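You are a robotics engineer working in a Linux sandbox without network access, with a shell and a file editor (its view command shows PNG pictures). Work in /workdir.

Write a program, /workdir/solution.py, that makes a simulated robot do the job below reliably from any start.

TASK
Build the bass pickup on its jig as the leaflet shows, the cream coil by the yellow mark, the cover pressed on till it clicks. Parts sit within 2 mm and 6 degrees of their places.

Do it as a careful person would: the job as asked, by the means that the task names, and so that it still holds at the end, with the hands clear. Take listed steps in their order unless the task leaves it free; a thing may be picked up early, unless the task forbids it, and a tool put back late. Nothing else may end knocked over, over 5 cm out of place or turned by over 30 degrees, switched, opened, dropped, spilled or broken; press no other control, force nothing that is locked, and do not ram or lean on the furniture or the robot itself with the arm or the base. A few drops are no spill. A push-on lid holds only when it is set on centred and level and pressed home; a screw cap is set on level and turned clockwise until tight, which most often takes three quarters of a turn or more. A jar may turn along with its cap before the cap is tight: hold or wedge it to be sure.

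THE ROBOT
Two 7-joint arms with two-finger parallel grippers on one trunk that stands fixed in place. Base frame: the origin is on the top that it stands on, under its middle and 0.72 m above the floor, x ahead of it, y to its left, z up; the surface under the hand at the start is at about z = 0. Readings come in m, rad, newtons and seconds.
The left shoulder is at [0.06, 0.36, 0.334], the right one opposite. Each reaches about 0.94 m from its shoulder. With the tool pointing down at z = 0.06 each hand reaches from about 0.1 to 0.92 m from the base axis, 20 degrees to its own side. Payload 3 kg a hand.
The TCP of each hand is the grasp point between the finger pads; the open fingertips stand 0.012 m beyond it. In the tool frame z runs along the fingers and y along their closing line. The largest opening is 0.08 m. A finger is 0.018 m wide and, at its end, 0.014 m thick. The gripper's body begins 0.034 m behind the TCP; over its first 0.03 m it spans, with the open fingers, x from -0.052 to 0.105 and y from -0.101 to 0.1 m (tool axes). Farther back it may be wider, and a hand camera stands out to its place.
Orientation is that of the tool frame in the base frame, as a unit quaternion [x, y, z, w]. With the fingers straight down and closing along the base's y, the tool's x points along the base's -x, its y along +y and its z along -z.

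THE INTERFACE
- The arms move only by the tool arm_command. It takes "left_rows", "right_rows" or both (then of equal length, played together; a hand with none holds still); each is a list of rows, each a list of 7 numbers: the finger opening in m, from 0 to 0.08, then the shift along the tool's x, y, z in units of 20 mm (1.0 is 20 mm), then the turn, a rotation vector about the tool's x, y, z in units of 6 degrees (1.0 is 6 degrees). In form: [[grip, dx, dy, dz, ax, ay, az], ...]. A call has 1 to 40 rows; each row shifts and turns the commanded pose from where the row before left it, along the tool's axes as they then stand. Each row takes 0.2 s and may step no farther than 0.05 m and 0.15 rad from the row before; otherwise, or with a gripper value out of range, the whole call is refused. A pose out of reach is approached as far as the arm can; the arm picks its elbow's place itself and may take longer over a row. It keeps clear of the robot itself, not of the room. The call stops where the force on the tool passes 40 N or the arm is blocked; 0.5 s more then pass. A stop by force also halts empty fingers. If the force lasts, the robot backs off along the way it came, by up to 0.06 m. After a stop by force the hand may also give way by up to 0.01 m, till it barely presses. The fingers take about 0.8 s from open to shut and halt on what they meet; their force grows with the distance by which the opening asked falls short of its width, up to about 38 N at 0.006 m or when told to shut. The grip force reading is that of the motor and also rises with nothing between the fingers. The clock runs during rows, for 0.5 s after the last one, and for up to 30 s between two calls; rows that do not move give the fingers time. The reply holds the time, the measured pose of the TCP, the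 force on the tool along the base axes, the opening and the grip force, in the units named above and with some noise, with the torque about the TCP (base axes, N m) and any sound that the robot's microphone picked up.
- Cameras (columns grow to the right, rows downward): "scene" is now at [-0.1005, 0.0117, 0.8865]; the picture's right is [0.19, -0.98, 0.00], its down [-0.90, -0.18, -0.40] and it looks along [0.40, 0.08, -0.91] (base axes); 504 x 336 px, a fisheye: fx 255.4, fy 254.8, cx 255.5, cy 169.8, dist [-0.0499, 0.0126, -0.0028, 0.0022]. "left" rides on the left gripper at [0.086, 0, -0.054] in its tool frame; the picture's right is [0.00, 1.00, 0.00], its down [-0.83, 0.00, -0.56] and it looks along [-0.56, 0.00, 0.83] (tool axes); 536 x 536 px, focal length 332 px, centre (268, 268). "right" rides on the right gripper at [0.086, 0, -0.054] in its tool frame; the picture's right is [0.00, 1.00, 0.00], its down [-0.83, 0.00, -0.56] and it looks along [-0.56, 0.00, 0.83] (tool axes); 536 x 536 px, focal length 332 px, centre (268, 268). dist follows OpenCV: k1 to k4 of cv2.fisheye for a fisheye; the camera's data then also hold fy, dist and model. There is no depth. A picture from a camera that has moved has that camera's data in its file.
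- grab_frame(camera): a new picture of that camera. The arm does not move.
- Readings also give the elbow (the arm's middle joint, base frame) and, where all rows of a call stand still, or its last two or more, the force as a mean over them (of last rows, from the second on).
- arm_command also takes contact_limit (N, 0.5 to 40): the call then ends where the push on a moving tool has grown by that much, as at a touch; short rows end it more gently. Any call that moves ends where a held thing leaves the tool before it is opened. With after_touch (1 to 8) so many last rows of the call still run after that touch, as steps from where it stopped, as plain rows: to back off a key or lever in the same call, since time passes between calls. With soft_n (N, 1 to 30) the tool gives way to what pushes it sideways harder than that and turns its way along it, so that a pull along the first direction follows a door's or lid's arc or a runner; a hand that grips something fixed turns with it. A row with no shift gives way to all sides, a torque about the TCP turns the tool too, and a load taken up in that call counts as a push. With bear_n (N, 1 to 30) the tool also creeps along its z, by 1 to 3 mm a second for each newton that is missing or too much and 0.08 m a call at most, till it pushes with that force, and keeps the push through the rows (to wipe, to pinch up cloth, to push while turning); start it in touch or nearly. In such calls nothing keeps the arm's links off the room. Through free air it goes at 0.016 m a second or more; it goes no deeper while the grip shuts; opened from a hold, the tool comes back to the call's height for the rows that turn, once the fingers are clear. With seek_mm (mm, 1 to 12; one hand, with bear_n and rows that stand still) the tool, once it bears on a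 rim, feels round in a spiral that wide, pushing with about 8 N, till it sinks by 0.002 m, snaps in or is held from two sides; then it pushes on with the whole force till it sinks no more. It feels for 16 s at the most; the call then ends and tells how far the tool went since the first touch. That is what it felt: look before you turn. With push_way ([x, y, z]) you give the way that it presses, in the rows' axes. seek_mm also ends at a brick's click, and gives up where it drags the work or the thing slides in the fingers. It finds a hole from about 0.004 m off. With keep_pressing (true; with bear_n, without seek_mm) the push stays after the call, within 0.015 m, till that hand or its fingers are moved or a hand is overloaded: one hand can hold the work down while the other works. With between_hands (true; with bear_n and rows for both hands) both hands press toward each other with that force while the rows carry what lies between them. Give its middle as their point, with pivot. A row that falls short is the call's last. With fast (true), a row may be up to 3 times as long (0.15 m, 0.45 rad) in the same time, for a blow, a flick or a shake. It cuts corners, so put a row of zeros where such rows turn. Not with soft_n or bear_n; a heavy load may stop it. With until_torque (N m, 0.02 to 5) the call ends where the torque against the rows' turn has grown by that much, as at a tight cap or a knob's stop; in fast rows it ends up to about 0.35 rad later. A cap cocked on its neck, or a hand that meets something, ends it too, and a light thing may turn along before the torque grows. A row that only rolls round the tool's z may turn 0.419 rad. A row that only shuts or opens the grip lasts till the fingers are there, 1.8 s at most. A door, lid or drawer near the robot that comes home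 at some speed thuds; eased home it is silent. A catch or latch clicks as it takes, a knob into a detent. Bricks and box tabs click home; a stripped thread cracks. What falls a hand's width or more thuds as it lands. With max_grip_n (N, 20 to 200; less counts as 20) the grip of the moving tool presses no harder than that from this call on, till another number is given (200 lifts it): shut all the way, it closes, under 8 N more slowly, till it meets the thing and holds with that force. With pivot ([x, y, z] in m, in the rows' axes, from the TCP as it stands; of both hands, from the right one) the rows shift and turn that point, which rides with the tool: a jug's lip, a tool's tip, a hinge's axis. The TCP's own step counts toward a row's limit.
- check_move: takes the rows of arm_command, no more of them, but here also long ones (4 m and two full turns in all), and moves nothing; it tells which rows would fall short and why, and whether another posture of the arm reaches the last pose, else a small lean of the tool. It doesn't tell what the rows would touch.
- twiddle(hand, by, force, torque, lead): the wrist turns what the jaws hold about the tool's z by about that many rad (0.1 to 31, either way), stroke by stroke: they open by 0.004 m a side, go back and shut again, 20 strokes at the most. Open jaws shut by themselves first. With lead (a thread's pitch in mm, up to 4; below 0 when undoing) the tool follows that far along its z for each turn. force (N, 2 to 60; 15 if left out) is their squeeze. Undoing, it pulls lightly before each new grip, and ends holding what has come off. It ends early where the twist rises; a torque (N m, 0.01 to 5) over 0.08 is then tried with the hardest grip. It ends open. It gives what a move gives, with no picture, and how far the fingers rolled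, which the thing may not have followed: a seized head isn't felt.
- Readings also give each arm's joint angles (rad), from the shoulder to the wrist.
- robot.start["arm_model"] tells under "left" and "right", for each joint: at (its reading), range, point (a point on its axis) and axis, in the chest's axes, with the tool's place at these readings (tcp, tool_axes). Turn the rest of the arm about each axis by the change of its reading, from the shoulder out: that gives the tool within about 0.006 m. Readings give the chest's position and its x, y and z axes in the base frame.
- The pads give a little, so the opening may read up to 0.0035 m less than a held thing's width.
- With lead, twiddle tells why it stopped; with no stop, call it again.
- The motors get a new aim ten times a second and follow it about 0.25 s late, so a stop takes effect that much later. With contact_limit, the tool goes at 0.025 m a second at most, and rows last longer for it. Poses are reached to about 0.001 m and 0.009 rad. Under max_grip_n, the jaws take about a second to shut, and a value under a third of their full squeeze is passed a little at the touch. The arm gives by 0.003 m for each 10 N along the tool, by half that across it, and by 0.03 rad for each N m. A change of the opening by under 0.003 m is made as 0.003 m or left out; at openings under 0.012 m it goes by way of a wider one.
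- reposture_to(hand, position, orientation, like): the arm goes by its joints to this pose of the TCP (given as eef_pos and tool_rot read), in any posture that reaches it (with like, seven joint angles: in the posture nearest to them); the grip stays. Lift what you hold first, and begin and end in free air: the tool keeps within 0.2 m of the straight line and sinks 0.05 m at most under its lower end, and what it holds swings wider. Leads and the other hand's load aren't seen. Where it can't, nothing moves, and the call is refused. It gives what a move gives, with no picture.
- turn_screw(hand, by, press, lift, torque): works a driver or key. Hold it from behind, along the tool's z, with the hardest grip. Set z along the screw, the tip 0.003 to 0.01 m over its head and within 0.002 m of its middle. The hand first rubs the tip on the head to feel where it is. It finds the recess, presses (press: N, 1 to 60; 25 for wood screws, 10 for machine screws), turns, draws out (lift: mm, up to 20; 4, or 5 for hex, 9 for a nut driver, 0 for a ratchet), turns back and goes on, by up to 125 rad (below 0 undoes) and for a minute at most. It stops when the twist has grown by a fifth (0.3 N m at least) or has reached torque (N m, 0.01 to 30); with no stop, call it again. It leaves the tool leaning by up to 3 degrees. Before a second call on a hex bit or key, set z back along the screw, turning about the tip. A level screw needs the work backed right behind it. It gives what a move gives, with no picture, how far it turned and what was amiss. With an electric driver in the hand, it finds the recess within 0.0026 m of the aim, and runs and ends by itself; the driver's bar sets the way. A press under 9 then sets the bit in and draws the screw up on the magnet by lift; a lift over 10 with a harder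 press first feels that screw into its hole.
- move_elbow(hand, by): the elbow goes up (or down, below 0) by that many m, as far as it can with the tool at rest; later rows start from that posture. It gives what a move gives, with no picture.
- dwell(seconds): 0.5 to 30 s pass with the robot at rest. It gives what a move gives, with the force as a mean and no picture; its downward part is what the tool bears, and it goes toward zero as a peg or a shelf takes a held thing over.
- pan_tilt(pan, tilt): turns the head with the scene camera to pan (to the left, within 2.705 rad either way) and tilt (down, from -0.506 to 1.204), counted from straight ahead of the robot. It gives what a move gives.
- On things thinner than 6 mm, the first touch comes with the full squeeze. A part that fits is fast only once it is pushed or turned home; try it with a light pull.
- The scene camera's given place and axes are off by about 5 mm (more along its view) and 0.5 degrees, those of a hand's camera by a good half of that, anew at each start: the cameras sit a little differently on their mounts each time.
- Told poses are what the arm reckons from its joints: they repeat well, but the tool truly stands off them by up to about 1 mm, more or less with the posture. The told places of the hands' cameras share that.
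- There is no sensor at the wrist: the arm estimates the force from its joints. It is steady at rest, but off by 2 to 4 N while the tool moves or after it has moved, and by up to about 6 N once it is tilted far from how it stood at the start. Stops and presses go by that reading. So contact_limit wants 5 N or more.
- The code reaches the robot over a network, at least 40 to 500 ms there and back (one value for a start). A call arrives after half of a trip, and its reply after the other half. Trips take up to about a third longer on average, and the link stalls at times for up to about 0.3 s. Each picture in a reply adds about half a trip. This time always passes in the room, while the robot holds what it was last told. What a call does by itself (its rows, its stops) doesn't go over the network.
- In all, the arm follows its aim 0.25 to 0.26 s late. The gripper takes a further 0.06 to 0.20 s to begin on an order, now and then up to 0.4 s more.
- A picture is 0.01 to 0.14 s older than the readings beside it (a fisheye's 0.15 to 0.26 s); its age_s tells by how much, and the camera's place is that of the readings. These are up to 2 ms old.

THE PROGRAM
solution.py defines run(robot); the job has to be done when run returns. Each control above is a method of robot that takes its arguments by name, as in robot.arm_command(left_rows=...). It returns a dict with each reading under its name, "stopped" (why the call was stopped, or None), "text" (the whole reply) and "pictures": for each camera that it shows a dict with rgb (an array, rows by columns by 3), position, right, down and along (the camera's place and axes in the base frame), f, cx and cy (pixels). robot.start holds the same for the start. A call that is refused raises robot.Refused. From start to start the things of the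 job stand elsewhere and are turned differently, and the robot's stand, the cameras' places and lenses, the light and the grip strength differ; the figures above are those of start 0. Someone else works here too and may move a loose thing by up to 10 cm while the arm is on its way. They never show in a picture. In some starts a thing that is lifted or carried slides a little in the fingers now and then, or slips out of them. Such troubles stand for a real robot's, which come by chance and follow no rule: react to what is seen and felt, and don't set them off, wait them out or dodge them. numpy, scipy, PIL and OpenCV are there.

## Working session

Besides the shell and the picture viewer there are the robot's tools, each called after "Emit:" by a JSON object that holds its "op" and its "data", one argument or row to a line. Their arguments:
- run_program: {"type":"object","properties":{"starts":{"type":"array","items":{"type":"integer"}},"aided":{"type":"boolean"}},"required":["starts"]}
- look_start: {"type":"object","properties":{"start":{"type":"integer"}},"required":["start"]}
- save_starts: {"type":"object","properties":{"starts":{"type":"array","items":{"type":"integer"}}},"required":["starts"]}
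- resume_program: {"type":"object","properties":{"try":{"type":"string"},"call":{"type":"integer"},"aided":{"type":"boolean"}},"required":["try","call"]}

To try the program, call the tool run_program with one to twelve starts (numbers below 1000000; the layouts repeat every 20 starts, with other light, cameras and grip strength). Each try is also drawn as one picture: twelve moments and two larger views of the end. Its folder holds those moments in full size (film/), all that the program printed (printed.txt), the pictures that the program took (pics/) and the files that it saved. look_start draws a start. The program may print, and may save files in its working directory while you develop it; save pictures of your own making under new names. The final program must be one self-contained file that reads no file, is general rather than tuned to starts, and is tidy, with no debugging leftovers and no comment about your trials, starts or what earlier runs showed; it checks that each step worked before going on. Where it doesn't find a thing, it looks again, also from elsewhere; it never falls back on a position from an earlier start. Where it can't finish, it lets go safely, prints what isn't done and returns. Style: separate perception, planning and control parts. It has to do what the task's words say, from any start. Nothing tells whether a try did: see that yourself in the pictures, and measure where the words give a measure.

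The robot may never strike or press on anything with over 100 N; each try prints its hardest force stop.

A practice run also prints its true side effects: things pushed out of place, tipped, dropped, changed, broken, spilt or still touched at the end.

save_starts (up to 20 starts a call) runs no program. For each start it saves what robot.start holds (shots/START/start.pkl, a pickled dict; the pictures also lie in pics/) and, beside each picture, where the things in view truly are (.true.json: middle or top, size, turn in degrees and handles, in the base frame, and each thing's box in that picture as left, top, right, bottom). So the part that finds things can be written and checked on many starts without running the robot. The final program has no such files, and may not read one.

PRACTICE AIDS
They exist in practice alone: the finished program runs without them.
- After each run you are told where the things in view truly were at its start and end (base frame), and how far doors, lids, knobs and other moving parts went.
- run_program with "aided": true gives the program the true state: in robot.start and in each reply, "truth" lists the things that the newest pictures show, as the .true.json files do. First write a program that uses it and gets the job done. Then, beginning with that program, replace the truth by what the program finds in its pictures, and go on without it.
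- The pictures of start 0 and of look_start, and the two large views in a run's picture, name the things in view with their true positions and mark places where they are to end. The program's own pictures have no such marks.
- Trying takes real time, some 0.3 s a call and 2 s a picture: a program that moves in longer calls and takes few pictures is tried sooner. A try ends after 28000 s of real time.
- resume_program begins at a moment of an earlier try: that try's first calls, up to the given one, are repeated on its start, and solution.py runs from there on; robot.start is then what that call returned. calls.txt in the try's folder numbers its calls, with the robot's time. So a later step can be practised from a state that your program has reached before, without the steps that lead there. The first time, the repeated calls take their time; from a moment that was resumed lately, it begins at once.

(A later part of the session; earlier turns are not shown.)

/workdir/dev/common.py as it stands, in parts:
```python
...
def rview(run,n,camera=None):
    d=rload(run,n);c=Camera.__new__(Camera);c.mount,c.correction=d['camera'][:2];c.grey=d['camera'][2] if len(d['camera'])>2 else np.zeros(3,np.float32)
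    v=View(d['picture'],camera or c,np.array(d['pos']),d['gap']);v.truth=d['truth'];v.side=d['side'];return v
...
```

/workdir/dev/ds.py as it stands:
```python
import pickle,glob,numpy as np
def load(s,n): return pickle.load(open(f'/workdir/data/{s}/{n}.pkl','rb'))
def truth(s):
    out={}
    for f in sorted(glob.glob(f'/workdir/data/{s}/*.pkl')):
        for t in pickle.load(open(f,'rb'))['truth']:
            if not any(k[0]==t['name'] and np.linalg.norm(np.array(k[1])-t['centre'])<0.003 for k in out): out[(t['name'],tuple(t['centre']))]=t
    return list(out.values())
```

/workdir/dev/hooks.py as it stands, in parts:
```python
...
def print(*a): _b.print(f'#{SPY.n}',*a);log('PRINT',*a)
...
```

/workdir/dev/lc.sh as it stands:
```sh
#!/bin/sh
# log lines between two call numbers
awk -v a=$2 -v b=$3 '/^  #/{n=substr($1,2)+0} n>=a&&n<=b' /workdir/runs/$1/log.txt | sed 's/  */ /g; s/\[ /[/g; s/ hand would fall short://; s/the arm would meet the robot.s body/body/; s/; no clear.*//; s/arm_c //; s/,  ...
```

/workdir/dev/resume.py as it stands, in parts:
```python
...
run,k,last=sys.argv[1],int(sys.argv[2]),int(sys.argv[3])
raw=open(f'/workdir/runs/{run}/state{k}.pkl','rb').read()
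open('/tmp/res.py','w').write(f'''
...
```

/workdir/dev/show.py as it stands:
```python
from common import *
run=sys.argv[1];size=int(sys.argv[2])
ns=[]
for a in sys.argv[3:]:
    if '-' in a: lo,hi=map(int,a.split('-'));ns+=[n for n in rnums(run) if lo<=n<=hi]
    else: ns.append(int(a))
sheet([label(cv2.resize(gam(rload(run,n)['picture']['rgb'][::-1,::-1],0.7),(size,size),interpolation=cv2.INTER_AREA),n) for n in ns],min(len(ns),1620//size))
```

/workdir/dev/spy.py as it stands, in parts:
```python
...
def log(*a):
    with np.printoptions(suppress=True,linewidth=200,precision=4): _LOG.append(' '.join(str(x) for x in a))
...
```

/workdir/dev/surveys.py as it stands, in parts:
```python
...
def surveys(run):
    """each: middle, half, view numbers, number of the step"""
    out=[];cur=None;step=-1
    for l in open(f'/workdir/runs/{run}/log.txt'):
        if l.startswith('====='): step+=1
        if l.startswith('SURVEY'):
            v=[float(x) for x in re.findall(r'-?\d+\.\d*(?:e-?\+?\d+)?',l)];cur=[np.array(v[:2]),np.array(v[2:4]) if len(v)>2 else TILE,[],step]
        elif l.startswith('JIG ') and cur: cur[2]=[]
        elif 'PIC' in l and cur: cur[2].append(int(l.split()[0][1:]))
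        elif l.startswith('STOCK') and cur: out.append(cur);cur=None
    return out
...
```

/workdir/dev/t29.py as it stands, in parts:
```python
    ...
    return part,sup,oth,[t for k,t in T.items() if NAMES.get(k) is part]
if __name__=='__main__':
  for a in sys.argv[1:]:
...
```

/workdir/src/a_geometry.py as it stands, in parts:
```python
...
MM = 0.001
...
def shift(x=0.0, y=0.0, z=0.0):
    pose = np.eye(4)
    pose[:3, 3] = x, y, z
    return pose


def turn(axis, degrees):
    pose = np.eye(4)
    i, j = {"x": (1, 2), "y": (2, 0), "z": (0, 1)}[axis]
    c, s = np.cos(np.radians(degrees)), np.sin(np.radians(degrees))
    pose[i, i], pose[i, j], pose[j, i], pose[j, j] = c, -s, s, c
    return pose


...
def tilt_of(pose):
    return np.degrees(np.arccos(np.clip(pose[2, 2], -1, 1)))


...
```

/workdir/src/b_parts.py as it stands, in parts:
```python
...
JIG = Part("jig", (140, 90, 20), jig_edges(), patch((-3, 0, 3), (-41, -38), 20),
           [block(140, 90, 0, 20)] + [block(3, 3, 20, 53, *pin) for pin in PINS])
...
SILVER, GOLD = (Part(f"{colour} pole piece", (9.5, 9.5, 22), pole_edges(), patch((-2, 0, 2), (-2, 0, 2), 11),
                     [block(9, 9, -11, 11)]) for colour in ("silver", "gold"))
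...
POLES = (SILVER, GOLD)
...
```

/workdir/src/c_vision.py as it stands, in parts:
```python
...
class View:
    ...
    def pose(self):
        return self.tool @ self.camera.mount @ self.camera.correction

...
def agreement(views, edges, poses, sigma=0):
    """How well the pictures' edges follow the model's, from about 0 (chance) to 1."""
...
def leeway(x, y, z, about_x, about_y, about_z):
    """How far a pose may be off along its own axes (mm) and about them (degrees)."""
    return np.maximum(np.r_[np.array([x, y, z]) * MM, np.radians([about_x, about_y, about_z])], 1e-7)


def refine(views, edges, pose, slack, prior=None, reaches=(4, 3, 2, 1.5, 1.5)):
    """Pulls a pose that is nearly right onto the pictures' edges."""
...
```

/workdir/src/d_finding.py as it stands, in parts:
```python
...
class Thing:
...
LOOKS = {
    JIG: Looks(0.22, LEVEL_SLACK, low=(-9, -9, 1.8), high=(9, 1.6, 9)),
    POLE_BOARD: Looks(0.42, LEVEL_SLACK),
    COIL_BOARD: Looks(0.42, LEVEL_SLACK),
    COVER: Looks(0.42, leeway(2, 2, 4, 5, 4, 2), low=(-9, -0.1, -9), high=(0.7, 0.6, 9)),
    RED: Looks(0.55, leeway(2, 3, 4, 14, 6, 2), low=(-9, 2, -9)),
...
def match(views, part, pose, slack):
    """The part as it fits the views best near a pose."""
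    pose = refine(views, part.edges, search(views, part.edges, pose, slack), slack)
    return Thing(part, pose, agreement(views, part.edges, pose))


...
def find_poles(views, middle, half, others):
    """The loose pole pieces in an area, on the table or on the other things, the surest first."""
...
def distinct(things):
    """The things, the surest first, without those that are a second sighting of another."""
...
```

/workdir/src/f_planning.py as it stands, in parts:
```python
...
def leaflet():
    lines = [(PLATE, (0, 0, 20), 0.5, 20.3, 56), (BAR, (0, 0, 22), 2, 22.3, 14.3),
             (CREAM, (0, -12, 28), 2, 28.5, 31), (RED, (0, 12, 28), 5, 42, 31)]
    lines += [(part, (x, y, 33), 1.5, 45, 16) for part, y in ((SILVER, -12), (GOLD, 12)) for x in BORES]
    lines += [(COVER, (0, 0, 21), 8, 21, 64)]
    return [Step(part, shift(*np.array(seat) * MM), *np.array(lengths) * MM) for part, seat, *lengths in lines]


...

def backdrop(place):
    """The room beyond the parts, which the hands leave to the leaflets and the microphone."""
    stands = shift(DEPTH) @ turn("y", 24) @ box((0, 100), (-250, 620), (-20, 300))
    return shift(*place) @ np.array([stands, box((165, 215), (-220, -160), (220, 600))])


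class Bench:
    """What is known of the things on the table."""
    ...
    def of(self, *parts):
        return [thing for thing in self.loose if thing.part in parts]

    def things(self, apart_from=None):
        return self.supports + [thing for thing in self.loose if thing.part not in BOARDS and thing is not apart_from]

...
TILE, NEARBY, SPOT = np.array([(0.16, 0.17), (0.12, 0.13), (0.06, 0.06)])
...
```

Emit:
{"op": "resume_program", "data": {
  "try": "024_start11",
  "call": 214,
  "aided": true
}}

```text
start 11: the program ran to its end; ended at 2374 s after 1107 calls; force stops 0; side effects: none; picture: runs/028_start11/film.png
truly, at the start (base frame, m): pickup base plate middle [0.226, 0.292, 0.02], turned -83.0 degrees; ferrite bar middle [0.239, 0.178, 0.019], turned -83.0 degrees; cream coil middle [0.31, 0.305, 0.015], turned -83.0 degrees; red coil middle [0.346, 0.16, 0.015], turned -69.0 degrees; pickup cover middle [0.253, -0.314, 0.019], turned 41.0 degrees; boom microphone middle [0.43, -0.17, 0.287], turned 90.0 degrees; pedal leaflet middle [0.554, -0.02, 0.133], turned -90.0 degrees; pickup jig middle [0.24, 0.02, 0.027], turned -90.0 degrees; coil board middle [0.272, 0.242, 0.008], turned -83.0 degrees; pole board middle [0.22, -0.215, 0.008], turned -90.0 degrees
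truly, at the end (base frame, m): pickup base plate middle [0.24, 0.02, 0.024], turned -90.0 degrees; ferrite bar middle [0.241, 0.021, 0.025], turned -90.0 degrees; cream coil middle [0.227, 0.019, 0.035], turned -90.0 degrees; silver pole piece middle [0.227, -0.009, 0.033], turned 81.0 degrees; silver pole piece middle [0.172, 0.049, 0.005], turned -106.0 degrees; silver pole piece middle [0.228, 0.048, 0.033], turned -135.0 degrees; silver pole piece middle [0.232, 0.029, 0.046], turned -69.0 degrees; red coil middle [0.252, 0.019, 0.035], turned -90.0 degrees; gold pole piece middle [0.252, 0.048, 0.033], turned 153.0 degrees; gold pole piece middle [0.252, 0.01, 0.033], turned -9.0 degrees; gold pole piece middle [0.252, 0.029, 0.033], turned -80.0 degrees; gold pole piece middle [0.252, -0.01, 0.033], turned -169.0 degrees; pickup cover middle [0.253, -0.314, 0.019], turned 41.0 degrees; pickup jig middle [0.239, 0.019, 0.027], turned -90.0 degrees; coil board middle [0.272, 0.242, 0.008], turned -83.0 degrees; pole board middle [0.22, -0.215, 0.008], turned -90.0 degrees
#22 Setback: the silver pole piece slipped out of the fingers.
#26 The silver pole piece is not on its seat.
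#57 Setback: the silver pole piece slipped out of the fingers.
#61 The silver pole piece is not on its seat.
#118 Setback: the silver pole piece slipped out of the fingers.
#136 Setback: the silver pole piece slipped out of the fingers.
#219 Setback: the silver pole piece won't go down to its seat.
#225 The silver pole piece is not on its seat.
#287 Setback: the silver pole piece won't go down to its seat.
#293 The silver pole piece is not on its seat.
#394 Setback: the silver pole piece won't go down to its seat.
#400 The silver pole piece is not on its seat.
#512 Setback: the gold pole piece slipped out of the fingers.
#516 The gold pole piece is not on its seat.
#549 Setback: the gold pole piece slipped out of the fingers.
#553 The gold pole piece is not on its seat.
#584 Setback: the gold pole piece slipped out of the fingers.
#672 Setback: the gold pole piece won't go down to its seat.
#683 The gold pole piece is not on its seat.
#714 Setback: the gold pole piece slipped out of the fingers.
#718 The gold pole piece is not on its seat.
#780 Setback: the gold pole piece won't go down to its seat.
#786 The gold pole piece is not on its seat.
#848 Setback: the gold pole piece won't go down to its seat.
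#854 The gold pole piece is not on its seat.
#916 Setback: the gold pole piece won't go down to its seat.
#922 The gold pole piece is not on its seat.
```

```bash
cd /workdir; cat > dev/li.sh <<'E'
#!/bin/sh
# short story of a run
grep -E "^(=====|INJECT|PRINT|GRASP|HANDOVER|LAYDOWN|TRUE|Traceback)" /workdir/runs/$1/log.txt | sed 's/  */ /g; s/\[ /[/g; s/ pole piece//g; s/\.0,/,/g; s/\.0\]/]/g; s/ hold .*//; s/ yaw [-0-9.]*//' | uniq | cut -c1-${2:-170}
E
chmod +x dev/li.sh; dev/li.sh 028_start11
```

```text
===== silver [-28.5 -12. 33. ]
GRASP left silver [232.4 -83.6 11.2] s0.99 err [0.4 -0.6 0.2] tilt 0.0/0 to the jig cost 0.0 open 23.5 pitch 0
INJECT silver 11
PRINT Setback: the silver slipped out of the fingers.
PRINT The silver is not on its seat.
TRUE [([312, -235, 11], 12, 0), ([228, 40, 52], 19, 0), ([198, -189, 19], -90, 0), ([178, -266, 19], 88, 0)]
GRASP left silver [312. -235.4 11.1] s1.06 err [-0. -0.4 0.1] tilt 0.0/0 to the jig cost 0.0 open 23.5 pitch 0
INJECT silver 24
PRINT Setback: the silver slipped out of the fingers.
PRINT The silver is not on its seat.
TRUE [([163, 51, 5], 93, 90), ([228, 40, 52], 19, 0), ([198, -189, 19], -90, 0), ([178, -266, 19], 88, 0)]
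GRASP left silver [197.1 -188.9 19.1] s1.23 err [-0.9 0.1 0.1] tilt 0.0/0 to the jig cost 0.5 open 23.5 pitch 0
===== silver [-9.5 -12. 33. ]
GRASP left silver [229. 36.8 52.1] s0.74 err [-0. -0.2 0.1] tilt 0.0/0 to the jig cost 1.5 open 23.5 pitch 0
INJECT silver 79
PRINT Setback: the silver slipped out of the fingers.
===== silver [9.5 -12. 33. ]
GRASP left silver [178.5 -266.3 18.9] s0.84 err [0.5 -0.3 -0.1] tilt 0.0/0 to the jig cost 3.6 open 23.5 pitch -12
INJECT silver 49
PRINT Setback: the silver slipped out of the fingers.
===== silver [28.5 -12. 33. ]
GRASP right silver [162.4 50.7 4.7] s1.23 err [-0.6 -0.3 -0.3] tilt 90.0/90 to the other hand cost 4.0 open 23.5 pitch 0
HANDOVER
PRINT Setback: the silver won't go down to its seat.
LAYDOWN
PRINT The silver is not on its seat.
TRUE [([337, -1, 11], -76, 0), ([228, 22, 46], 0, 90), ([228, 49, 33], -135, 0), ([233, -7, 46], -97, 77)]
GRASP left silver [337.5 -1.2 10.9] s0.74 err [0.5 -0.2 -0.1] tilt 0.0/0 to the jig cost 0.0 open 23.5 pitch 0
PRINT Setback: the silver won't go down to its seat.
LAYDOWN
PRINT The silver is not on its seat.
TRUE [([332, 1, 5], 90, 90), ([229, 22, 46], 1, 90), ([228, 49, 33], -135, 0), ([233, -3, 46], 109, 90)]
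GRASP left silver [332. 0.7 4.8] s1.31 err [0. -0.3 -0.2] tilt 90.0/90 to the other hand cost 4.0 open 23.5 pitch 0
HANDOVER
PRINT Setback: the silver won't go down to its seat.
LAYDOWN
PRINT The silver is not on its seat.
TRUE [([343, 0, 5], 88, 90), ([229, 21, 46], 1, 90), ([228, 49, 33], -135, 0), ([233, 3, 46], 103, 90)]
GRASP right silver [342.3 0.4 4.8] s1.17 err [-0.7 0.4 -0.2] tilt 90.0/90 to the other hand cost 4.0 open 23.5 pitch 0
HANDOVER
===== gold [-28.5 12. 33. ]
GRASP left gold [173.4 -183.5 18.8] s0.91 err [0.4 -0.5 -0.2] tilt 0.0/0 to the jig cost 0.0 open 23.5 pitch 0
INJECT gold 43
PRINT Setback: the gold slipped out of the fingers.
PRINT The gold is not on its seat.
TRUE [([277, -104, 19], 156, 0), ([241, -8, 46], -167, 90)]
GRASP left gold [277.6 -104.5 18.7] s0.91 err [0.6 -0.5 -0.3] tilt 0.0/0 to the jig cost 0.0 open 23.5 pitch 0
INJECT gold 46
PRINT Setback: the gold slipped out of the fingers.
PRINT The gold is not on its seat.
TRUE [([263, -19, 52], 156, 0), ([279, -183, 19], -13, 0), ([243, -189, 19], -90, 0), ([241, -8, 46], -167, 90)]
GRASP left gold [263.1 -19.7 51.7] s1.12 err [0.1 -0.7 -0.3] tilt 0.0/0 to the jig cost 0.0 open 23.5 pitch 0
INJECT gold 11
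PRINT Setback: the gold slipped out of the fingers.
===== gold [-9.5 12. 33. ]
GRASP left gold [242.9 -189.6 18.8] s0.98 err [-0.1 -0.6 -0.2] tilt 0.0/0 to the jig cost 0.0 open 23.5 pitch 0
===== gold [9.5 12. 33. ]
GRASP left gold [279.4 -183.4 18.6] s1.16 err [0.4 -0.4 -0.4] tilt 0.0/0 to the jig cost 1.3 open 23.5 pitch 0
PRINT Setback: the gold won't go down to its seat.
LAYDOWN
PRINT The gold is not on its seat.
TRUE [([252, 48, 33], 153, 0), ([330, 0, 11], 88, 0), ([252, 29, 33], -88, 0), ([243, -12, 46], -174, 90)]
GRASP left gold [3.303e+02 -1.000e-01 1.060e+01] s1.16 err [0.3 -0.1 -0.4] tilt 0.0/0 to the jig cost 0.0 open 23.5 pitch 0
INJECT gold 20
PRINT Setback: the gold slipped out of the fingers.
PRINT The gold is not on its seat.
TRUE [([252, 48, 33], 153, 0), ([279, 7, 31], 88, 0), ([252, 29, 33], -88, 0), ([243, -12, 46], -174, 90)]
GRASP left gold [278.9 6.6 30.9] s1.19 err [-0.1 -0.4 -0.1] tilt 0.0/0 to the jig cost 1.0 open 23.5 pitch 0
PRINT Setback: the gold won't go down to its seat.
LAYDOWN
PRINT The gold is not on its seat.
TRUE [([252, 48, 33], 153, 0), ([335, 0, 11], 86, 0), ([253, 29, 33], -87, 0), ([239, -12, 46], -173, 90)]
GRASP left gold [3.352e+02 -1.000e-01 1.080e+01] s1.14 err [0.2 -0.1 -0.2] tilt 0.0/0 to the jig cost 0.0 open 23.5 pitch 0
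PRINT Setback: the gold won't go down to its seat.
LAYDOWN
PRINT The gold is not on its seat.
TRUE [([252, 48, 33], 154, 0), ([344, 1, 11], 175, 0), ([252, 29, 33], -80, 0), ([238, -12, 46], -175, 90)]
GRASP left gold [344.2 1.4 10.9] s1.08 err [0.2 0.4 -0.1] tilt 0.0/0 to the jig cost 0.0 open 23.5 pitch 0
PRINT Setback: the gold won't go down to its seat.
LAYDOWN
PRINT The gold is not on its seat.
TRUE [([252, 48, 33], 153, 0), ([336, 3, 5], -88, 90), ([252, 29, 33], -81, 0), ([237, -11, 46], -176, 90)]
GRASP left gold [335.6 2.4 4.6] s1.14 err [-0.4 -0.6 -0.4] tilt 90.0/90 to the other hand cost 4.0 open 23.5 pitch 0
HANDOVER
===== gold [28.5 12. 33. ]
GRASP right gold [236.2 -11.4 45.8] s0.97 err [-0.8 -0.4 -0.2] tilt 90.0/90 to the table cost 17.9 open 24.7 pitch 12
LAYDOWN
TRUE [([252, 10, 33], -9, 0), ([339, 1, 5], -179, 90)]
GRASP left gold [3.387e+02 3.000e-01 4.600e+00] s1.19 err [-0.3 -0.7 -0.4] tilt 90.0/90 to the other hand cost 3.0 open 23.5 pitch 0
HANDOVER
```

```bash
cd /workdir; dev/lc.sh 028_start11 118 143 170 | grep -v "^ #.*check"; grep -n PIC runs/028_start11/log.txt | awk '{print $2}' | tr -d '#' | tr '\n' ' ' | cut -c1-400
```

```text
 #118 l t=529.4 [228.2 28.4 114.1] F [2.0 0.81 0.05] gap 0.0 25.1 q [0.8 -0.03 0.31 2.82 0.03 0.36 -0.49] 
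PRINT Setback: the silver pole piece slipped out of the fingers.
 #120 l t=531.0 [241.1 -0. 101.3] F [1.84 0.82 0.88] gap 79.3 0.1 q [0.79 0.09 0.3 2.71 -0.08 0.35 -0.42]
JIGCHECK True 0.52 [-0.22 0.16 -0.06] err [0.4 0. -0. ] yaw -0.0 tilt 0.0/0
SEAT silver pole piece (np.float64(0.34) array([0.08 0.22 -6.03 0.  0.  -0. ])) [0.44 0.43 0.59] err [-1.6 7.5 -12.5] yaw 0.0 tilt 0.0/90
===== silver pole piece [9.5 -12. 33. ]
 #124 l t=535.7 [184.8 -261.3 104.2] F [1.55 -0.74 -0.23] gap 23.9 0.0 q [0.87 0.6 0.48 1.98 -0.17 0.52 -0.94]
SECOND True 0.4 [0.56 0.04 -0.15 0. 0. 0. ] err [0.7 -0.2 -0.1] yaw 0.0 tilt 0.0/0
 #127 l t=539.9 [180.1 -265.5 64.5] F [1.4 1.7 0.8] gap 23.9 0.1 {'cl': 8.0} q [0.91 0.7 0.45 1.95 -0.21 0.46 -0.92]
SECOND True 0.32 [-0.15 -0.05 -0.05 0. -0. -0. ] err [0.5 -0.3 -0.1] yaw 0.0 tilt 0.0/0
 #130 l t=544.5 [179.6 -264.3 34.2] F [3.3 0.4 1.4] gap 23.9 0.0 {'cl': 8.0} q [0.93 0.76 0.42 1.93 -0.24 0.41 -0.91]
GRASP left silver pole piece [178.5 -266.3 18.9] s0.84 err [0.5 -0.3 -0.1] yaw 0.0 tilt 0.0/0 to the jig cost 3.6 open 23.5 pitch -12 hold [1. 1. 15.] head -135
 #131 l t=546.3 [179.6 -264.3 34.5] F [3.25 0.27 1.64] gap 8.6 33.8 q [0.93 0.76 0.42 1.93 -0.24 0.41 -0.91]
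 #132 l t=547.8 [183. -260.6 95.6] F [1.5 -0.3 -0.9] gap 8.6 34.6 q [0.87 0.62 0.49 1.98 -0.19 0.5 -0.93]
INJECT silver pole piece 49
 #134 l t=550.9 [228.8 13.8 95.1] F [0.74 -0.74 -0.57] gap 16.4 0.0 q [0.29 0.11 0.86 2.86 0.35 0.01 -0.79] 
 #135 l t=551.8 [228.6 17.1 114.2] F [1.9 0.0 -2.9] gap 16.4 0.1 q [0.09 -0.01 1.13 2.85 0.72 0.13 -1.05] 
 #136 l t=553.5 [228.4 17.2 114.3] F [1.84 0.29 -2.5] gap 0.0 26.6 q [0.09 -0.01 1.13 2.85 0.71 0.13 -1.04] 
PRINT Setback: the silver pole piece slipped out of the fingers.
 #137 repos l t=556.2 [228.4 17.6 170.1] F [2.4 1.0 -1.7] gap 0.0 26.4 q [1.13 -0.23 0.01 2.89 0.3 0.3 -0.72]
 #138 l t=557.4 [228.3 16.8 115. ] F [2.7 0.6 -0.9] gap 80.1 0.0 q [1.26 -0.01 -0.05 2.86 0.64 0.12 -0.99]
 #140 l t=559.2 [240.6 0.2 100.9] F [0.99 -0.09 -0.85] gap 80.1 0.0 q [1.23 0.08 -0.12 2.72 0.03 0.34 -0.48]
JIGCHECK True 0.53 [-0.21 -0.01 -0.01] err [0.4 0.1 -0. ] yaw -0.0 tilt 0.0/0
SEAT silver pole piece (np.float64(0.39) array([-0.12 1.28 -0.38 -0.  -0.  -0. ])) [0.8 0.3 0.43] err [-1.6 -11.4 -12.5] yaw 0.0 tilt 0.0/90
===== silver pole piece [28.5 -12. 33. ]
12 15 26 30 35 39 43 47 50 61 65 70 74 78 82 85 92 104 108 111 122 126 129 142 154 157 169 172 188 197 206 215 229 234 238 242 246 249 256 265 274 283 297 302 306 310 314 317 329 332 348 353 357 361 372 381 390 404 408 413 417 421 425 428 440 443 459 468 477 486 498 502 505 516 520 525 529 534 539 542 553 557 562 566 570 574 577 588 592 596 600 602 606 609 616 626 630 633 641 650 659 668 683 687 6
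```

```bash
cd /workdir; python dev/show.py 028_start11 530 122 142 229 234 238 683
```

```text
(no output)
```

View /tmp/m.png

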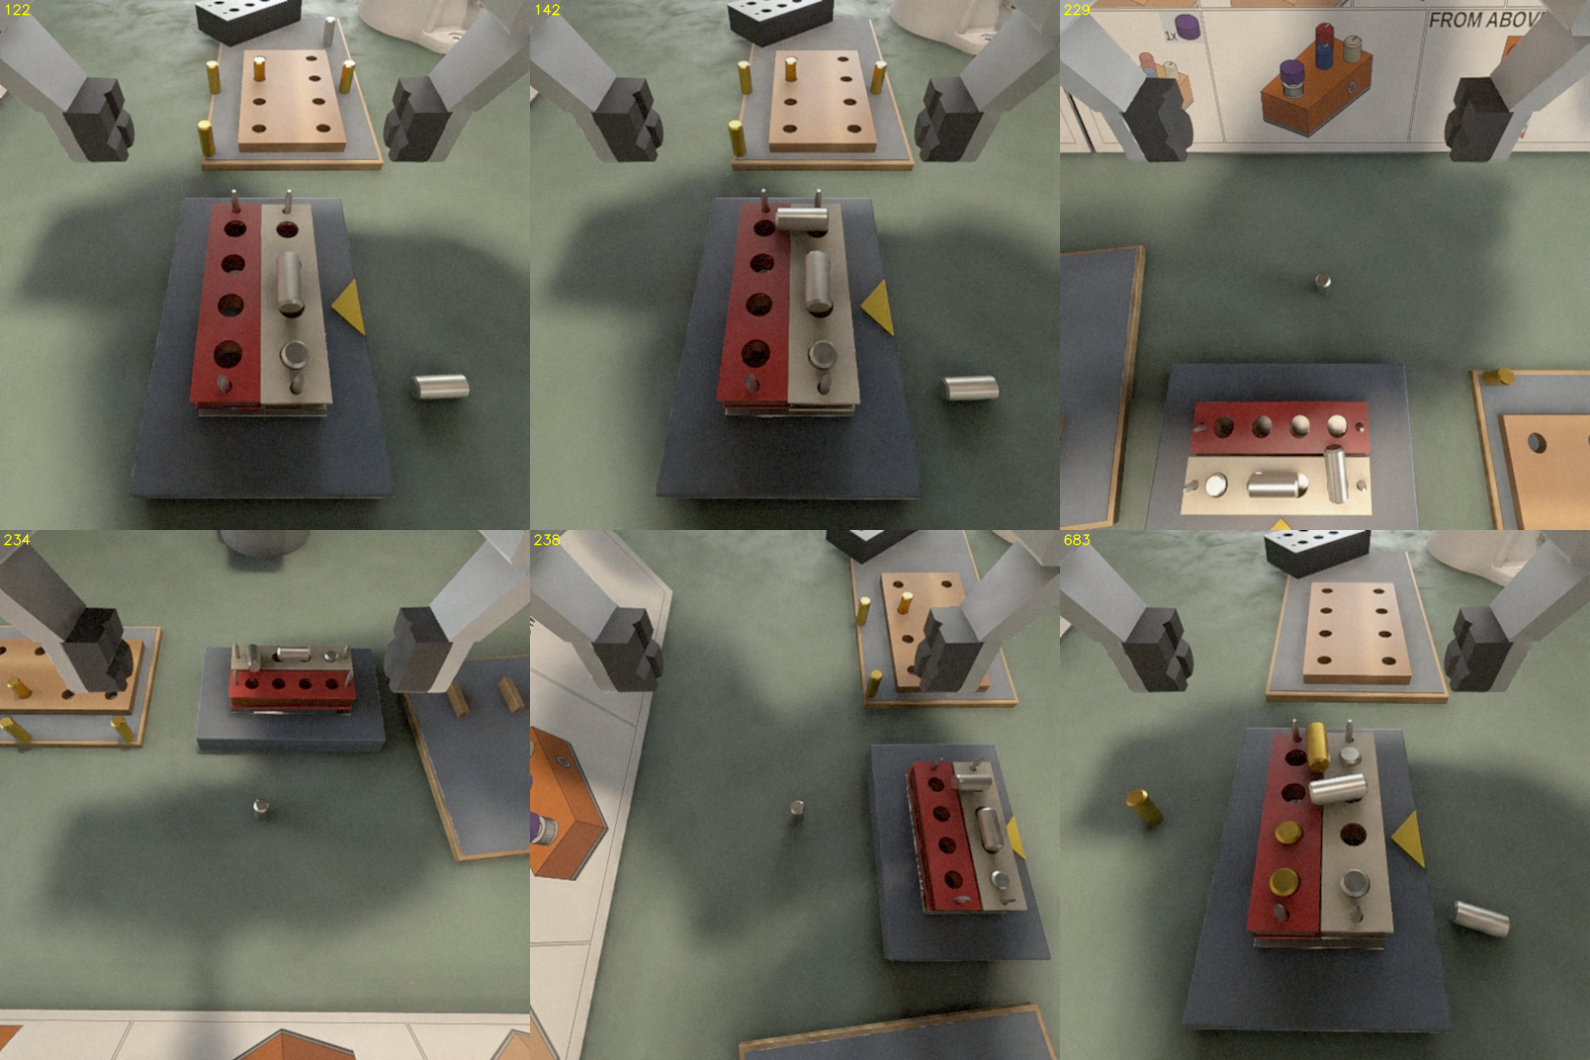

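```bash
cd /workdir; python - <<'E'
import glob,re,numpy as np
R=[]
for f in sorted(glob.glob('runs/0*/log.txt')):
    for l in open(f):
        m=re.match(r'SEAT (silver|gold) pole piece \(np.float64\(([-\d.]+)\), array\(\[([^\]]*)\]\)\) \[([^\]]*)\] err \[([^\]]*)\].*tilt [\d.]+/(\d+)',l)
        if m: R.append((f[5:-8],m[1],float(m[2]),np.array(m[3].split(','),float)[:3],np.array(m[4].split(),float),np.array(m[5].split(),float),int(m[6])))
for kind in('silver','gold'):
    ok=[r for r in R if r[1]==kind and abs(r[5]).max()<2.5]
    s=np.array([r[2] for r in ok]);o=np.array([r[3] for r in ok]);t=np.array([r[4] for r in ok])
    print(kind,len(ok),'score',np.percentile(s,[0,2,10,50,100]),'z',np.percentile(o[:,2],[0,2,50,98,100]),'xy',np.abs(o[:,:2]).max(0),'gold',np.percentile(t[:,2]-.8*t[:,1],[0,2,50,98,100]).round(2),'red',np.percentile(t[:,1],[0,100]))
    print([(r[0],r[2],r[3].tolist()) for r in ok if r[2]<0.45 or abs(r[3][2])>1.5])
print([(r[0],r[1],r[2],r[3].tolist(),r[5].tolist()) for r in R if abs(r[5]).max()>=2.5])
E
grep -E "^STOCK" runs/028_start11/log.txt | sed 's/.*cover[^ ]* [^ ]* [^ ]* //; s/, /,/g' | cut -c1-250
```

```text
silver 90 score [0.29   0.3468 0.39   0.515  0.74  ] z [-4.1   -3.816 -0.87   0.675  1.63 ] xy [0.63 1.13] gold [0.07 0.09 0.18 0.29 0.31] red [0.23 0.56]
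[('012_start12', 0.57, [0.53, -0.99, -1.68]), ('012_start12', 0.43, [0.21, 0.26, -0.64]), ('014_start2', 0.42, [-0.16, 0.55, -1.55]), ('014_start3', 0.61, [-0.22, 0.35, -2.56]), ('014_start3', 0.42, [0.3, 0.41, 0.5]), ('016_start0', 0.41, [-0.13, -0.17, -1.34]), ('016_start0', 0.63, [0.46, -0.41, -2.62]), ('016_start1', 0.61, [0.08, -0.3, 1.63]), ('016_start16', 0.42, [0.18, -0.37, -1.22]), ('016_start16', 0.44, [-0.04, 0.32, -0.79]), ('021_start14', 0.37, [-0.02, 0.05, -0.76]), ('021_start14', 0.59, [0.44, -0.26, -2.53]), ('021_start17', 0.46, [0.62, 0.01, -3.75]), ('021_start19', 0.47, [0.16, -0.12, -1.66]), ('021_start5', 0.38, [-0.1, -0.01, -1.06]), ('021_start6', 0.45, [0.06, 0.36, -1.72]), ('023_start10', 0.41, [0.03, 0.07, -0.76]), ('023_start10', 0.42, [0.17, 0.61, 0.07]), ('023_start4', 0.38, [0.09, 0.21, -1.2]), ('023_start4', 0.37, [0.27, 0.04, 0.34]), ('023_start7', 0.41, [-0.17, 0.32, -1.61]), ('023_start7', 0.54, [-0.04, 0.02, -1.58]), ('023_start8', 0.6, [-0.18, -0.15, -1.55]), ('023_start8', 0.42, [-0.2, -0.09, -0.95]), ('023_start8', 0.29, [-0.02, -0.19, 0.62]), ('023_start9', 0.44, [-0.14, 0.34, -2.1]), ('023_start9', 0.56, [-0.06, 0.23, -2.76]), ('024_start11', 0.67, [-0.26, -0.66, -1.52]), ('024_start11', 0.47, [-0.34, -0.33, -2.81]), ('024_start11', 0.42, [-0.12, -0.62, -1.06]), ('024_start11', 0.37, [0.06, -0.19, -0.65]), ('024_start13', 0.39, [-0.12, -0.23, -1.41]), ('024_start13', 0.43, [0.27, -0.17, 0.15]), ('024_start13', 0.36, [0.1, -0.17, 0.4]), ('024_start15', 0.64, [-0.39, -0.25, -3.22]), ('024_start15', 0.39, [-0.11, 0.55, -1.67]), ('024_start15', 0.44, [0.06, 0.7, -0.83]), ('024_start17', 0.41, [-0.08, 0.19, -0.58]), ('024_start7', 0.63, [-0.5, -0.83, -4.1]), ('024_start7', 0.42, [-0.33, -0.55, -0.63]), ('024_start7', 0.39, [0.05, -0.0, -1.41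]), ('028_start11', 0.56, [-0.56, -0.05, -4.05]), ('028_start11', 0.3, [0.14, 0.35, -1.68])]
gold 90 score [0.49  0.529 0.56  0.64  0.75 ] z [-2.98   -2.0848 -0.545   0.6726  0.96  ] xy [0.98 1.03] gold [1.23 1.31 1.7  2.02 2.05] red [0.84 1.29]
[('014_start2', 0.65, [-0.51, 0.59, -2.98]), ('014_start2', 0.58, [0.86, 0.23, -2.74]), ('021_start19', 0.67, [-0.53, 0.29, -1.78]), ('021_start5', 0.61, [0.71, -0.06, -1.84]), ('021_start6', 0.66, [-0.2, 1.03, -1.53]), ('023_start9', 0.66, [-0.09, 0.13, -1.59]), ('024_start15', 0.7, [-0.29, 0.13, -1.74]), ('024_start17', 0.64, [0.98, -0.12, -1.9]), ('028_start11', 0.57, [-0.47, 0.21, -1.87]), ('028_start11', 0.6, [-0.34, -0.12, -1.76])]
[('028_start11', 'silver', 0.34, [0.08, 0.22, -6.03], [-1.6, 7.5, -12.5]), ('028_start11', 'silver', 0.39, [-0.12, 1.28, -0.38], [-1.6, -11.4, -12.5])]
silver[198,-190,19]t0s1.23 silver[312,-236,11]t0s1.06 silver[178,-266,19]t0s0.84 silver[228,39,52]t0s0.71 gold p[279,-183,19]t0s1.16 gold p[243,-189,19]t0s0.98 gold p[174,-182,19]t0s0.91 gold p[276,-103,19]t0s0.79
silver[198,-190,19]t0s1.23 silver[163,52,5]t90s1.23 silver[178,-266,19]t0s0.84 silver[229,40,52]t0s0.74 gold p[279,-183,19]t0s1.16 gold p[243,-189,19]t0s0.98 gold p[174,-182,19]t0s0.91 gold p[277,-102,19]t0s0.79
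silver[337,-1,11]t0s0.74 gold p[279,-183,19]t0s1.16 gold p[243,-189,19]t0s0.98 gold p[174,-182,19]t0s0.91 gold p[277,-102,19]t0s0.90
silver[332,0,5]t90s1.31 gold p[279,-183,19]t0s1.16 gold p[243,-189,19]t0s0.98 gold p[277,-102,19]t0s0.92 gold p[174,-182,19]t0s0.91
silver[342,-1,5]t90s1.17 gold p[276,-104,19]t0s1.32 gold p[279,-183,19]t0s1.16 gold p[243,-189,19]t0s0.98 gold p[174,-182,19]t0s0.91
gold p[241,-8,46]t90s1.24 gold p[279,-183,19]t0s1.16 gold p[243,-189,19]t0s0.98 gold p[277,-103,19]t0s0.91
gold p[242,-7,46]t90s1.23 gold p[279,-183,19]t0s1.16 gold p[263,-19,52]t0s1.12 gold p[243,-189,19]t0s0.98
gold p[330,0,11]t0s1.16 gold p[243,-12,46]t90s0.96
gold p[280,7,31]t0s1.19 gold p[243,-12,46]t90s1.15
gold p[335,0,11]t0s1.14 gold p[239,-12,46]t90s0.96
gold p[344,2,11]t0s1.08 gold p[239,-11,46]t90s0.95
gold p[336,3,5]t90s1.14 gold p[237,-10,46]t90s0.97
gold p[338,1,5]t90s1.19
```

```bash
cd /workdir/dev; cat > t36.py <<'E'
from common import *
import re
def surveys(run):
    L=open(f'/workdir/runs/{run}/log.txt').read().splitlines();out=[];cur=None
    for l in L:
        if l.startswith('SURVEY'):
            a=[np.array(x.split(','),float) for x in re.findall(r'array\(\[([^\]]*)\]',l)];cur=[a[0],a[1] if len(a)>1 else TILE,[]]
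        elif cur and 'PIC' in l: cur[2].append(int(l.split()[0][1:]))
        elif cur and l.startswith('STOCK'): out.append(cur);cur=None
    return out
def bench_of(run,k):
    st=pickle.load(open(f'/workdir/runs/{run}/state{k}.pkl','rb'));P={p.name:p for p in(*LOOKS,*POLES)}
    B=Bench([[.06,.36],[.06,-.36]]);B.jig=Thing(JIG,st['jig']);B.backdrop=st['backdrop'];B.loose=[Thing(P[n],p,c) for n,p,c in st['loose']];B.done=leaflet()[:k];return B
if __name__=='__main__':
  for run in sys.argv[1:]:
    B=bench_of(run,4)
    for mid,half,ns in surveys(run):
        V=[rview(run,n) for n in ns]
        T={tuple(t['centre']):t for v in V for t in v.truth if 'pole piece' in t['name'] and abs(t['centre'][2]-.033)>.001 and np.all(np.abs(np.array(t['centre'][:2])-mid)<half)}
        F=find_poles(V,mid,half,[t for t in B.things() if t not in B.of(*POLES)])
        o=[]
        for c,t in T.items():
            f=[x for x in F if np.linalg.norm(x.pose[:3,3]-c)<4*MM and x.part.name==t['name']]
            if c[2]>.022 or not f: o.append(f"{t['name'][0]}{(np.array(c)*1000).astype(int).tolist()}t{t['tilt']}:"+(f'{f[0].score:.2f}' if f else 'MISS'))
        o+=[f"FALSE {x.part.name[0]}{(x.pose[:3,3]*1000).astype(int).tolist()}t{tilt_of(x.pose):.0f}:{x.score:.2f}" for x in F if np.all(np.abs(x.place-mid)<half) and all(np.linalg.norm(x.pose[:3,3]-c)>4*MM for c in T)]
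        print(ns[0],len(ns),*[x.replace(', ',',') for x in o],flush=True)
E
python t36.py 028_start11
```

```text
30 4 s[228,40,52]t0:0.71
65 4 s[228,40,52]t0:0.74
229 4 s[228,22,46]t90:MISS s[233,-7,46]t77:MISS
297 4 s[229,22,46]t90:MISS s[233,-3,46]t90:MISS
404 5 s[229,21,46]t90:MISS s[233,3,46]t90:0.60
520 4 s[228,25,46]t90:MISS s[230,8,46]t90:0.74 g[241,-8,46]t90:1.24
557 4 s[228,25,46]t90:MISS s[230,8,46]t90:0.65 g[263,-19,52]t0:1.12 g[241,-8,46]t90:1.24
687 4 s[234,11,46]t89:0.52 g[243,-12,46]t90:0.98
722 4 s[234,11,46]t89:0.65 g[279,7,31]t0:1.18 g[243,-12,46]t90:1.15
790 4 s[232,7,46]t90:0.60 g[239,-12,46]t90:0.96
858 4 s[235,12,46]t90:0.53 g[238,-12,46]t90:0.95
926 4 s[234,19,46]t90:0.49 g[237,-11,46]t90:0.94
1023 4
```

```bash
cd /workdir/dev; sed -n 110,218p ../src/c_vision.py; cat > t37.py <<'E'
from t36 import *
for run in sys.argv[1:]:
    B=bench_of(run,4)
    for mid,half,ns in surveys(run):
        V=[rview(run,n) for n in ns]
        T={tuple(t['centre']):t for v in V for t in v.truth if 'pole piece' in t['name'] and t['centre'][2]>.04}
        t0=time.time();F=[]
        for lying in(1,0):
            tops=[shift(z=45.75*MM)@turn('z',a)@turn('y',90) for a in range(0,180,12)] if lying else [shift(z=52*MM)]
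            poses=np.array([B.jig.pose@shift(x*MM,y*MM)@t for x in np.arange(-44,45,1.5) for y in np.arange(-24,6,1.5) for t in tops])
            s=agreement(V,SILVER.edges,poses,1.5)
            for i in np.argsort(-s)[:30]:
                p=refine(V,SILVER.edges,poses[i],leeway(0.2,1,1,6,0,0) if lying else leeway(1,1,.2,0,0,0),reaches=(2,1.5));F.append(Thing(SILVER,p,agreement(V,SILVER.edges,p)))
        F=distinct(F)[:5]
        print(ns[0],len(T),*[f"{'T' if any(np.linalg.norm(x.pose[:3,3]-c)<3*MM for c in T) else 'f'}{(x.pose[:3,3]*1000).astype(int).tolist()}{x.score:.2f}".replace(', ',',') for x in F],round(time.time()-t0),flush=True)
E
python t37.py 028_start11
```

```text
    facing = np.maximum((edges[:, 6:9] @ turned * to_eye).sum(-1), (edges[:, 9:12] @ turned * to_eye).sum(-1))
    radius = edges[:, 12:]
    if radius.any():
        across = np.cross(tangents, to_eye)
        points = points + radius * unit(across)
        facing = np.where(radius[:, 0] != 0, np.linalg.norm(across, axis=-1) - 0.1, facing)
    pixels = view.project(points)
    along = unit(view.project(points + 0.2 * MM * tangents) - pixels)
    seen = np.clip((facing - 0.08) / 0.15, 0, 1) * sample(view.free, pixels)[..., 0]
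    return points, pixels, along[..., ::-1] * [1, -1], seen


def agreement(views, edges, poses, sigma=0):
    """How well the pictures' edges follow the model's, from about 0 (chance) to 1."""
    total = weight = 0.0
    for view in views:
        _, pixels, normals, seen = outline(view, edges, poses)
        field = sample(view.field(sigma), pixels)
        nx, ny = normals[..., 0], normals[..., 1]
        total = total + (seen * np.minimum(field[..., 0] * (nx * nx - ny * ny) + field[..., 1] * 2 * nx * ny, 1)).sum(-1)
        weight = weight + seen.sum(-1)
    return total / np.maximum(weight, 0.3 * len(edges) * min(len(views), 3))


def tint_at(views, points):
    """The median tint of the points, against the jig's grey."""
    tints = []
    for view in views:
        pixels = view.project(points)
        tints += list((sample(view.tint, pixels) - view.camera.grey)[sample(view.free, pixels)[:, 0] > 0.9])
    return np.median(tints, 0) if tints else np.full(3, np.nan)


def edge_offsets(view, pixels, normals, reach):
    """Along each normal: how far off the nearest clear edge is in pixels, and how clear it is."""
    steps = np.arange(-reach - 0.5, reach + 0.75, 0.5)
    probes = pixels[:, None] + steps[:, None] * normals[:, None]
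    gx, gy = sample(view.gx, probes), sample(view.gy, probes)
    nx, ny = normals[:, None, :1], normals[:, None, 1:]
    across, along = ((gx * nx + gy * ny) ** 2).sum(-1), ((gy * nx - gx * ny) ** 2).sum(-1)
    clear = np.maximum(across - 2 * along, 0) / (across + along + 8 * view.noise) * sample(view.free, probes)[..., 0]
    slope = ndimage.convolve1d(np.sqrt(across), [0.25, 0.5, 0.25], axis=1, mode="nearest")
    before, here, after = slope[:, :-2], slope[:, 1:-1], slope[:, 2:]
    clear = clear[:, 1:-1] * ((here >= before) & (here > after))
    best = np.arange(len(pixels)), (clear * here ** 0.3 * np.exp(-0.7 * (steps[1:-1] / reach) ** 2)).argmax(1)
    peak = 0.25 * (before - after)[best] / np.minimum((before - 2 * here + after)[best], -1e-9)
    return steps[1:-1][best[1]] + np.clip(peak, -0.25, 0.25), clear[best]


def edge_equations(view, edges, pose, reach):
    """Weighted linear equations that tie edge offsets to small moves of the part and the camera."""
    points, pixels, normals, seen = outline(view, edges, pose)
    offsets, clear = edge_offsets(view, pixels, normals, reach)
    weights = np.sqrt(seen * clear / (1 + (offsets / (0.45 * reach)) ** 2) ** 2)
    eye = view.pose
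    in_camera, in_part = carry(inverse(eye), points), carry(inverse(pose), points)
    depth = in_camera[:, 2:]
    pull = np.c_[normals, -(normals * in_camera[:, :2]).sum(1, keepdims=True) / depth] * view.focal / depth
    pull_on_part = pull @ eye[:3, :3].T @ pose[:3, :3]
    by_part = np.c_[pull_on_part, np.cross(in_part, pull_on_part)]
    by_camera = -np.c_[pull, np.cross(in_camera, pull)]
    return by_part * weights[:, None], by_camera * weights[:, None], offsets * weights


def leeway(x, y, z, about_x, about_y, about_z):
    """How far a pose may be off along its own axes (mm) and about them (degrees)."""
    return np.maximum(np.r_[np.array([x, y, z]) * MM, np.radians([about_x, about_y, about_z])], 1e-7)


def refine(views, edges, pose, slack, prior=None, reaches=(4, 3, 2, 1.5, 1.5)):
    """Pulls a pose that is nearly right onto the pictures' edges."""
    prior = pose if prior is None else prior
    for reach in reaches:
        by_part, _, offsets = map(np.concatenate, zip(*(edge_equations(view, edges, pose, reach) for view in views)))
        step = np.linalg.solve(by_part.T @ by_part + np.diag(slack ** -2.0),
                               by_part.T @ offsets - step_of(inverse(prior) @ pose) / slack ** 2)
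        pose = pose @ nudge(step)
    return pose


def search(views, edges, pose, slack, sigmas=(3, 3, 1.5, 1.5), count=160):
    """Finds the best match near a rough pose by sampling ever more narrowly around it."""
    random = np.random.default_rng(0)
    edges = edges[random.permutation(len(edges))[:90]]
    mean, spread = np.zeros(6), np.eye(6)
    for sigma in sigmas:
        trials = np.vstack([mean, random.multivariate_normal(mean, spread, count)])
        moves = np.tile(np.eye(4), (len(trials), 1, 1))
        moves[:, :3, 3] = trials[:, :3] * slack[:3]
        moves[:, :3, :3] = Rotation.from_rotvec(trials[:, 3:] * slack[3:]).as_matrix()
        scores = agreement(views, edges, pose @ moves, sigma) - 0.002 * (trials ** 2).sum(1)
        best = trials[np.argsort(-scores)[:count // 10]]
        spread = 0.7 * (best - mean).T @ (best - mean) / len(best) + 0.15 * spread
        mean = best[:len(best) // 2].mean(0)
    return pose @ nudge(mean * slack)


def calibrate(camera, views, edges, pose, slack):
    """Fits the camera's correction and a fixed thing's pose to views from several sides."""
    prior, slack = pose, np.r_[slack, leeway(4, 4, 4, 0.5, 0.5, 0.5)]
    for reach in (16, 12, 9, 6, 4, 3, 2, 1.5, 1.5, 1.5):
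        by_part, by_camera, offsets = map(np.concatenate, zip(*(edge_equations(view, edges, pose, reach) for view in views)))
        both = np.c_[by_part, by_camera]
        drift = np.r_[step_of(inverse(prior) @ pose), step_of(camera.correction)]
        step = np.linalg.solve(both.T @ both + np.diag(slack ** -2.0), both.T @ offsets - drift / slack ** 2)
        pose, camera.correction = pose @ nudge(step[:6]), camera.correction @ nudge(step[6:])
    return pose


30 1 T[228,39,52]0.39 f[228,-8,52]0.17 f[230,-17,45]0.16 f[229,57,45]0.16 f[228,11,52]0.15 2
65 1 T[228,39,52]0.31 f[230,-15,45]0.21 f[228,11,52]0.15 f[229,60,45]0.15 f[242,-6,52]0.10 2
229 2 T[227,21,45]0.35 T[232,-7,45]0.30 f[234,60,52]0.14 f[234,5,52]0.10 2
297 2 T[228,21,45]0.45 T[233,-2,45]0.39 f[229,-14,45]0.18 f[235,61,52]0.12 2
404 2 T[227,21,45]0.43 T[232,3,45]0.30 f[236,-11,45]0.28 f[227,48,52]0.11 f[235,-24,52]0.11 2
520 3 T[241,-8,45]0.49 T[230,8,45]0.39 T[229,23,45]0.33 f[243,17,52]0.16 f[244,35,52]0.13 2
557 4 T[241,-7,45]0.45 T[230,8,45]0.37 T[228,23,45]0.36 f[236,60,52]0.10 f[232,-17,52]0.09 2
687 2 T[242,-11,45]0.40 T[233,11,45]0.38 f[232,-3,45]0.20 f[227,28,52]0.15 f[234,59,52]0.14 2
722 2 T[242,-11,45]0.39 T[234,11,45]0.35 f[232,-5,45]0.20 f[229,47,52]0.11 2
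790 2 T[238,-12,45]0.40 T[231,6,45]0.37 f[235,41,52]0.13 f[235,59,52]0.11 f[235,23,52]0.11 2
858 2 T[237,-12,45]0.41 T[235,12,45]0.36 f[227,28,52]0.15 f[235,59,52]0.14 f[235,41,52]0.13 2
926 2 T[236,-10,45]0.40 T[233,20,45]0.34 f[226,47,52]0.12 f[235,60,52]0.12 f[235,42,52]0.11 2
1023 1 T[230,29,45]0.32 f[236,41,45]0.23 f[227,10,52]0.19 f[227,-9,52]0.18 f[234,-21,52]0.13 2
```

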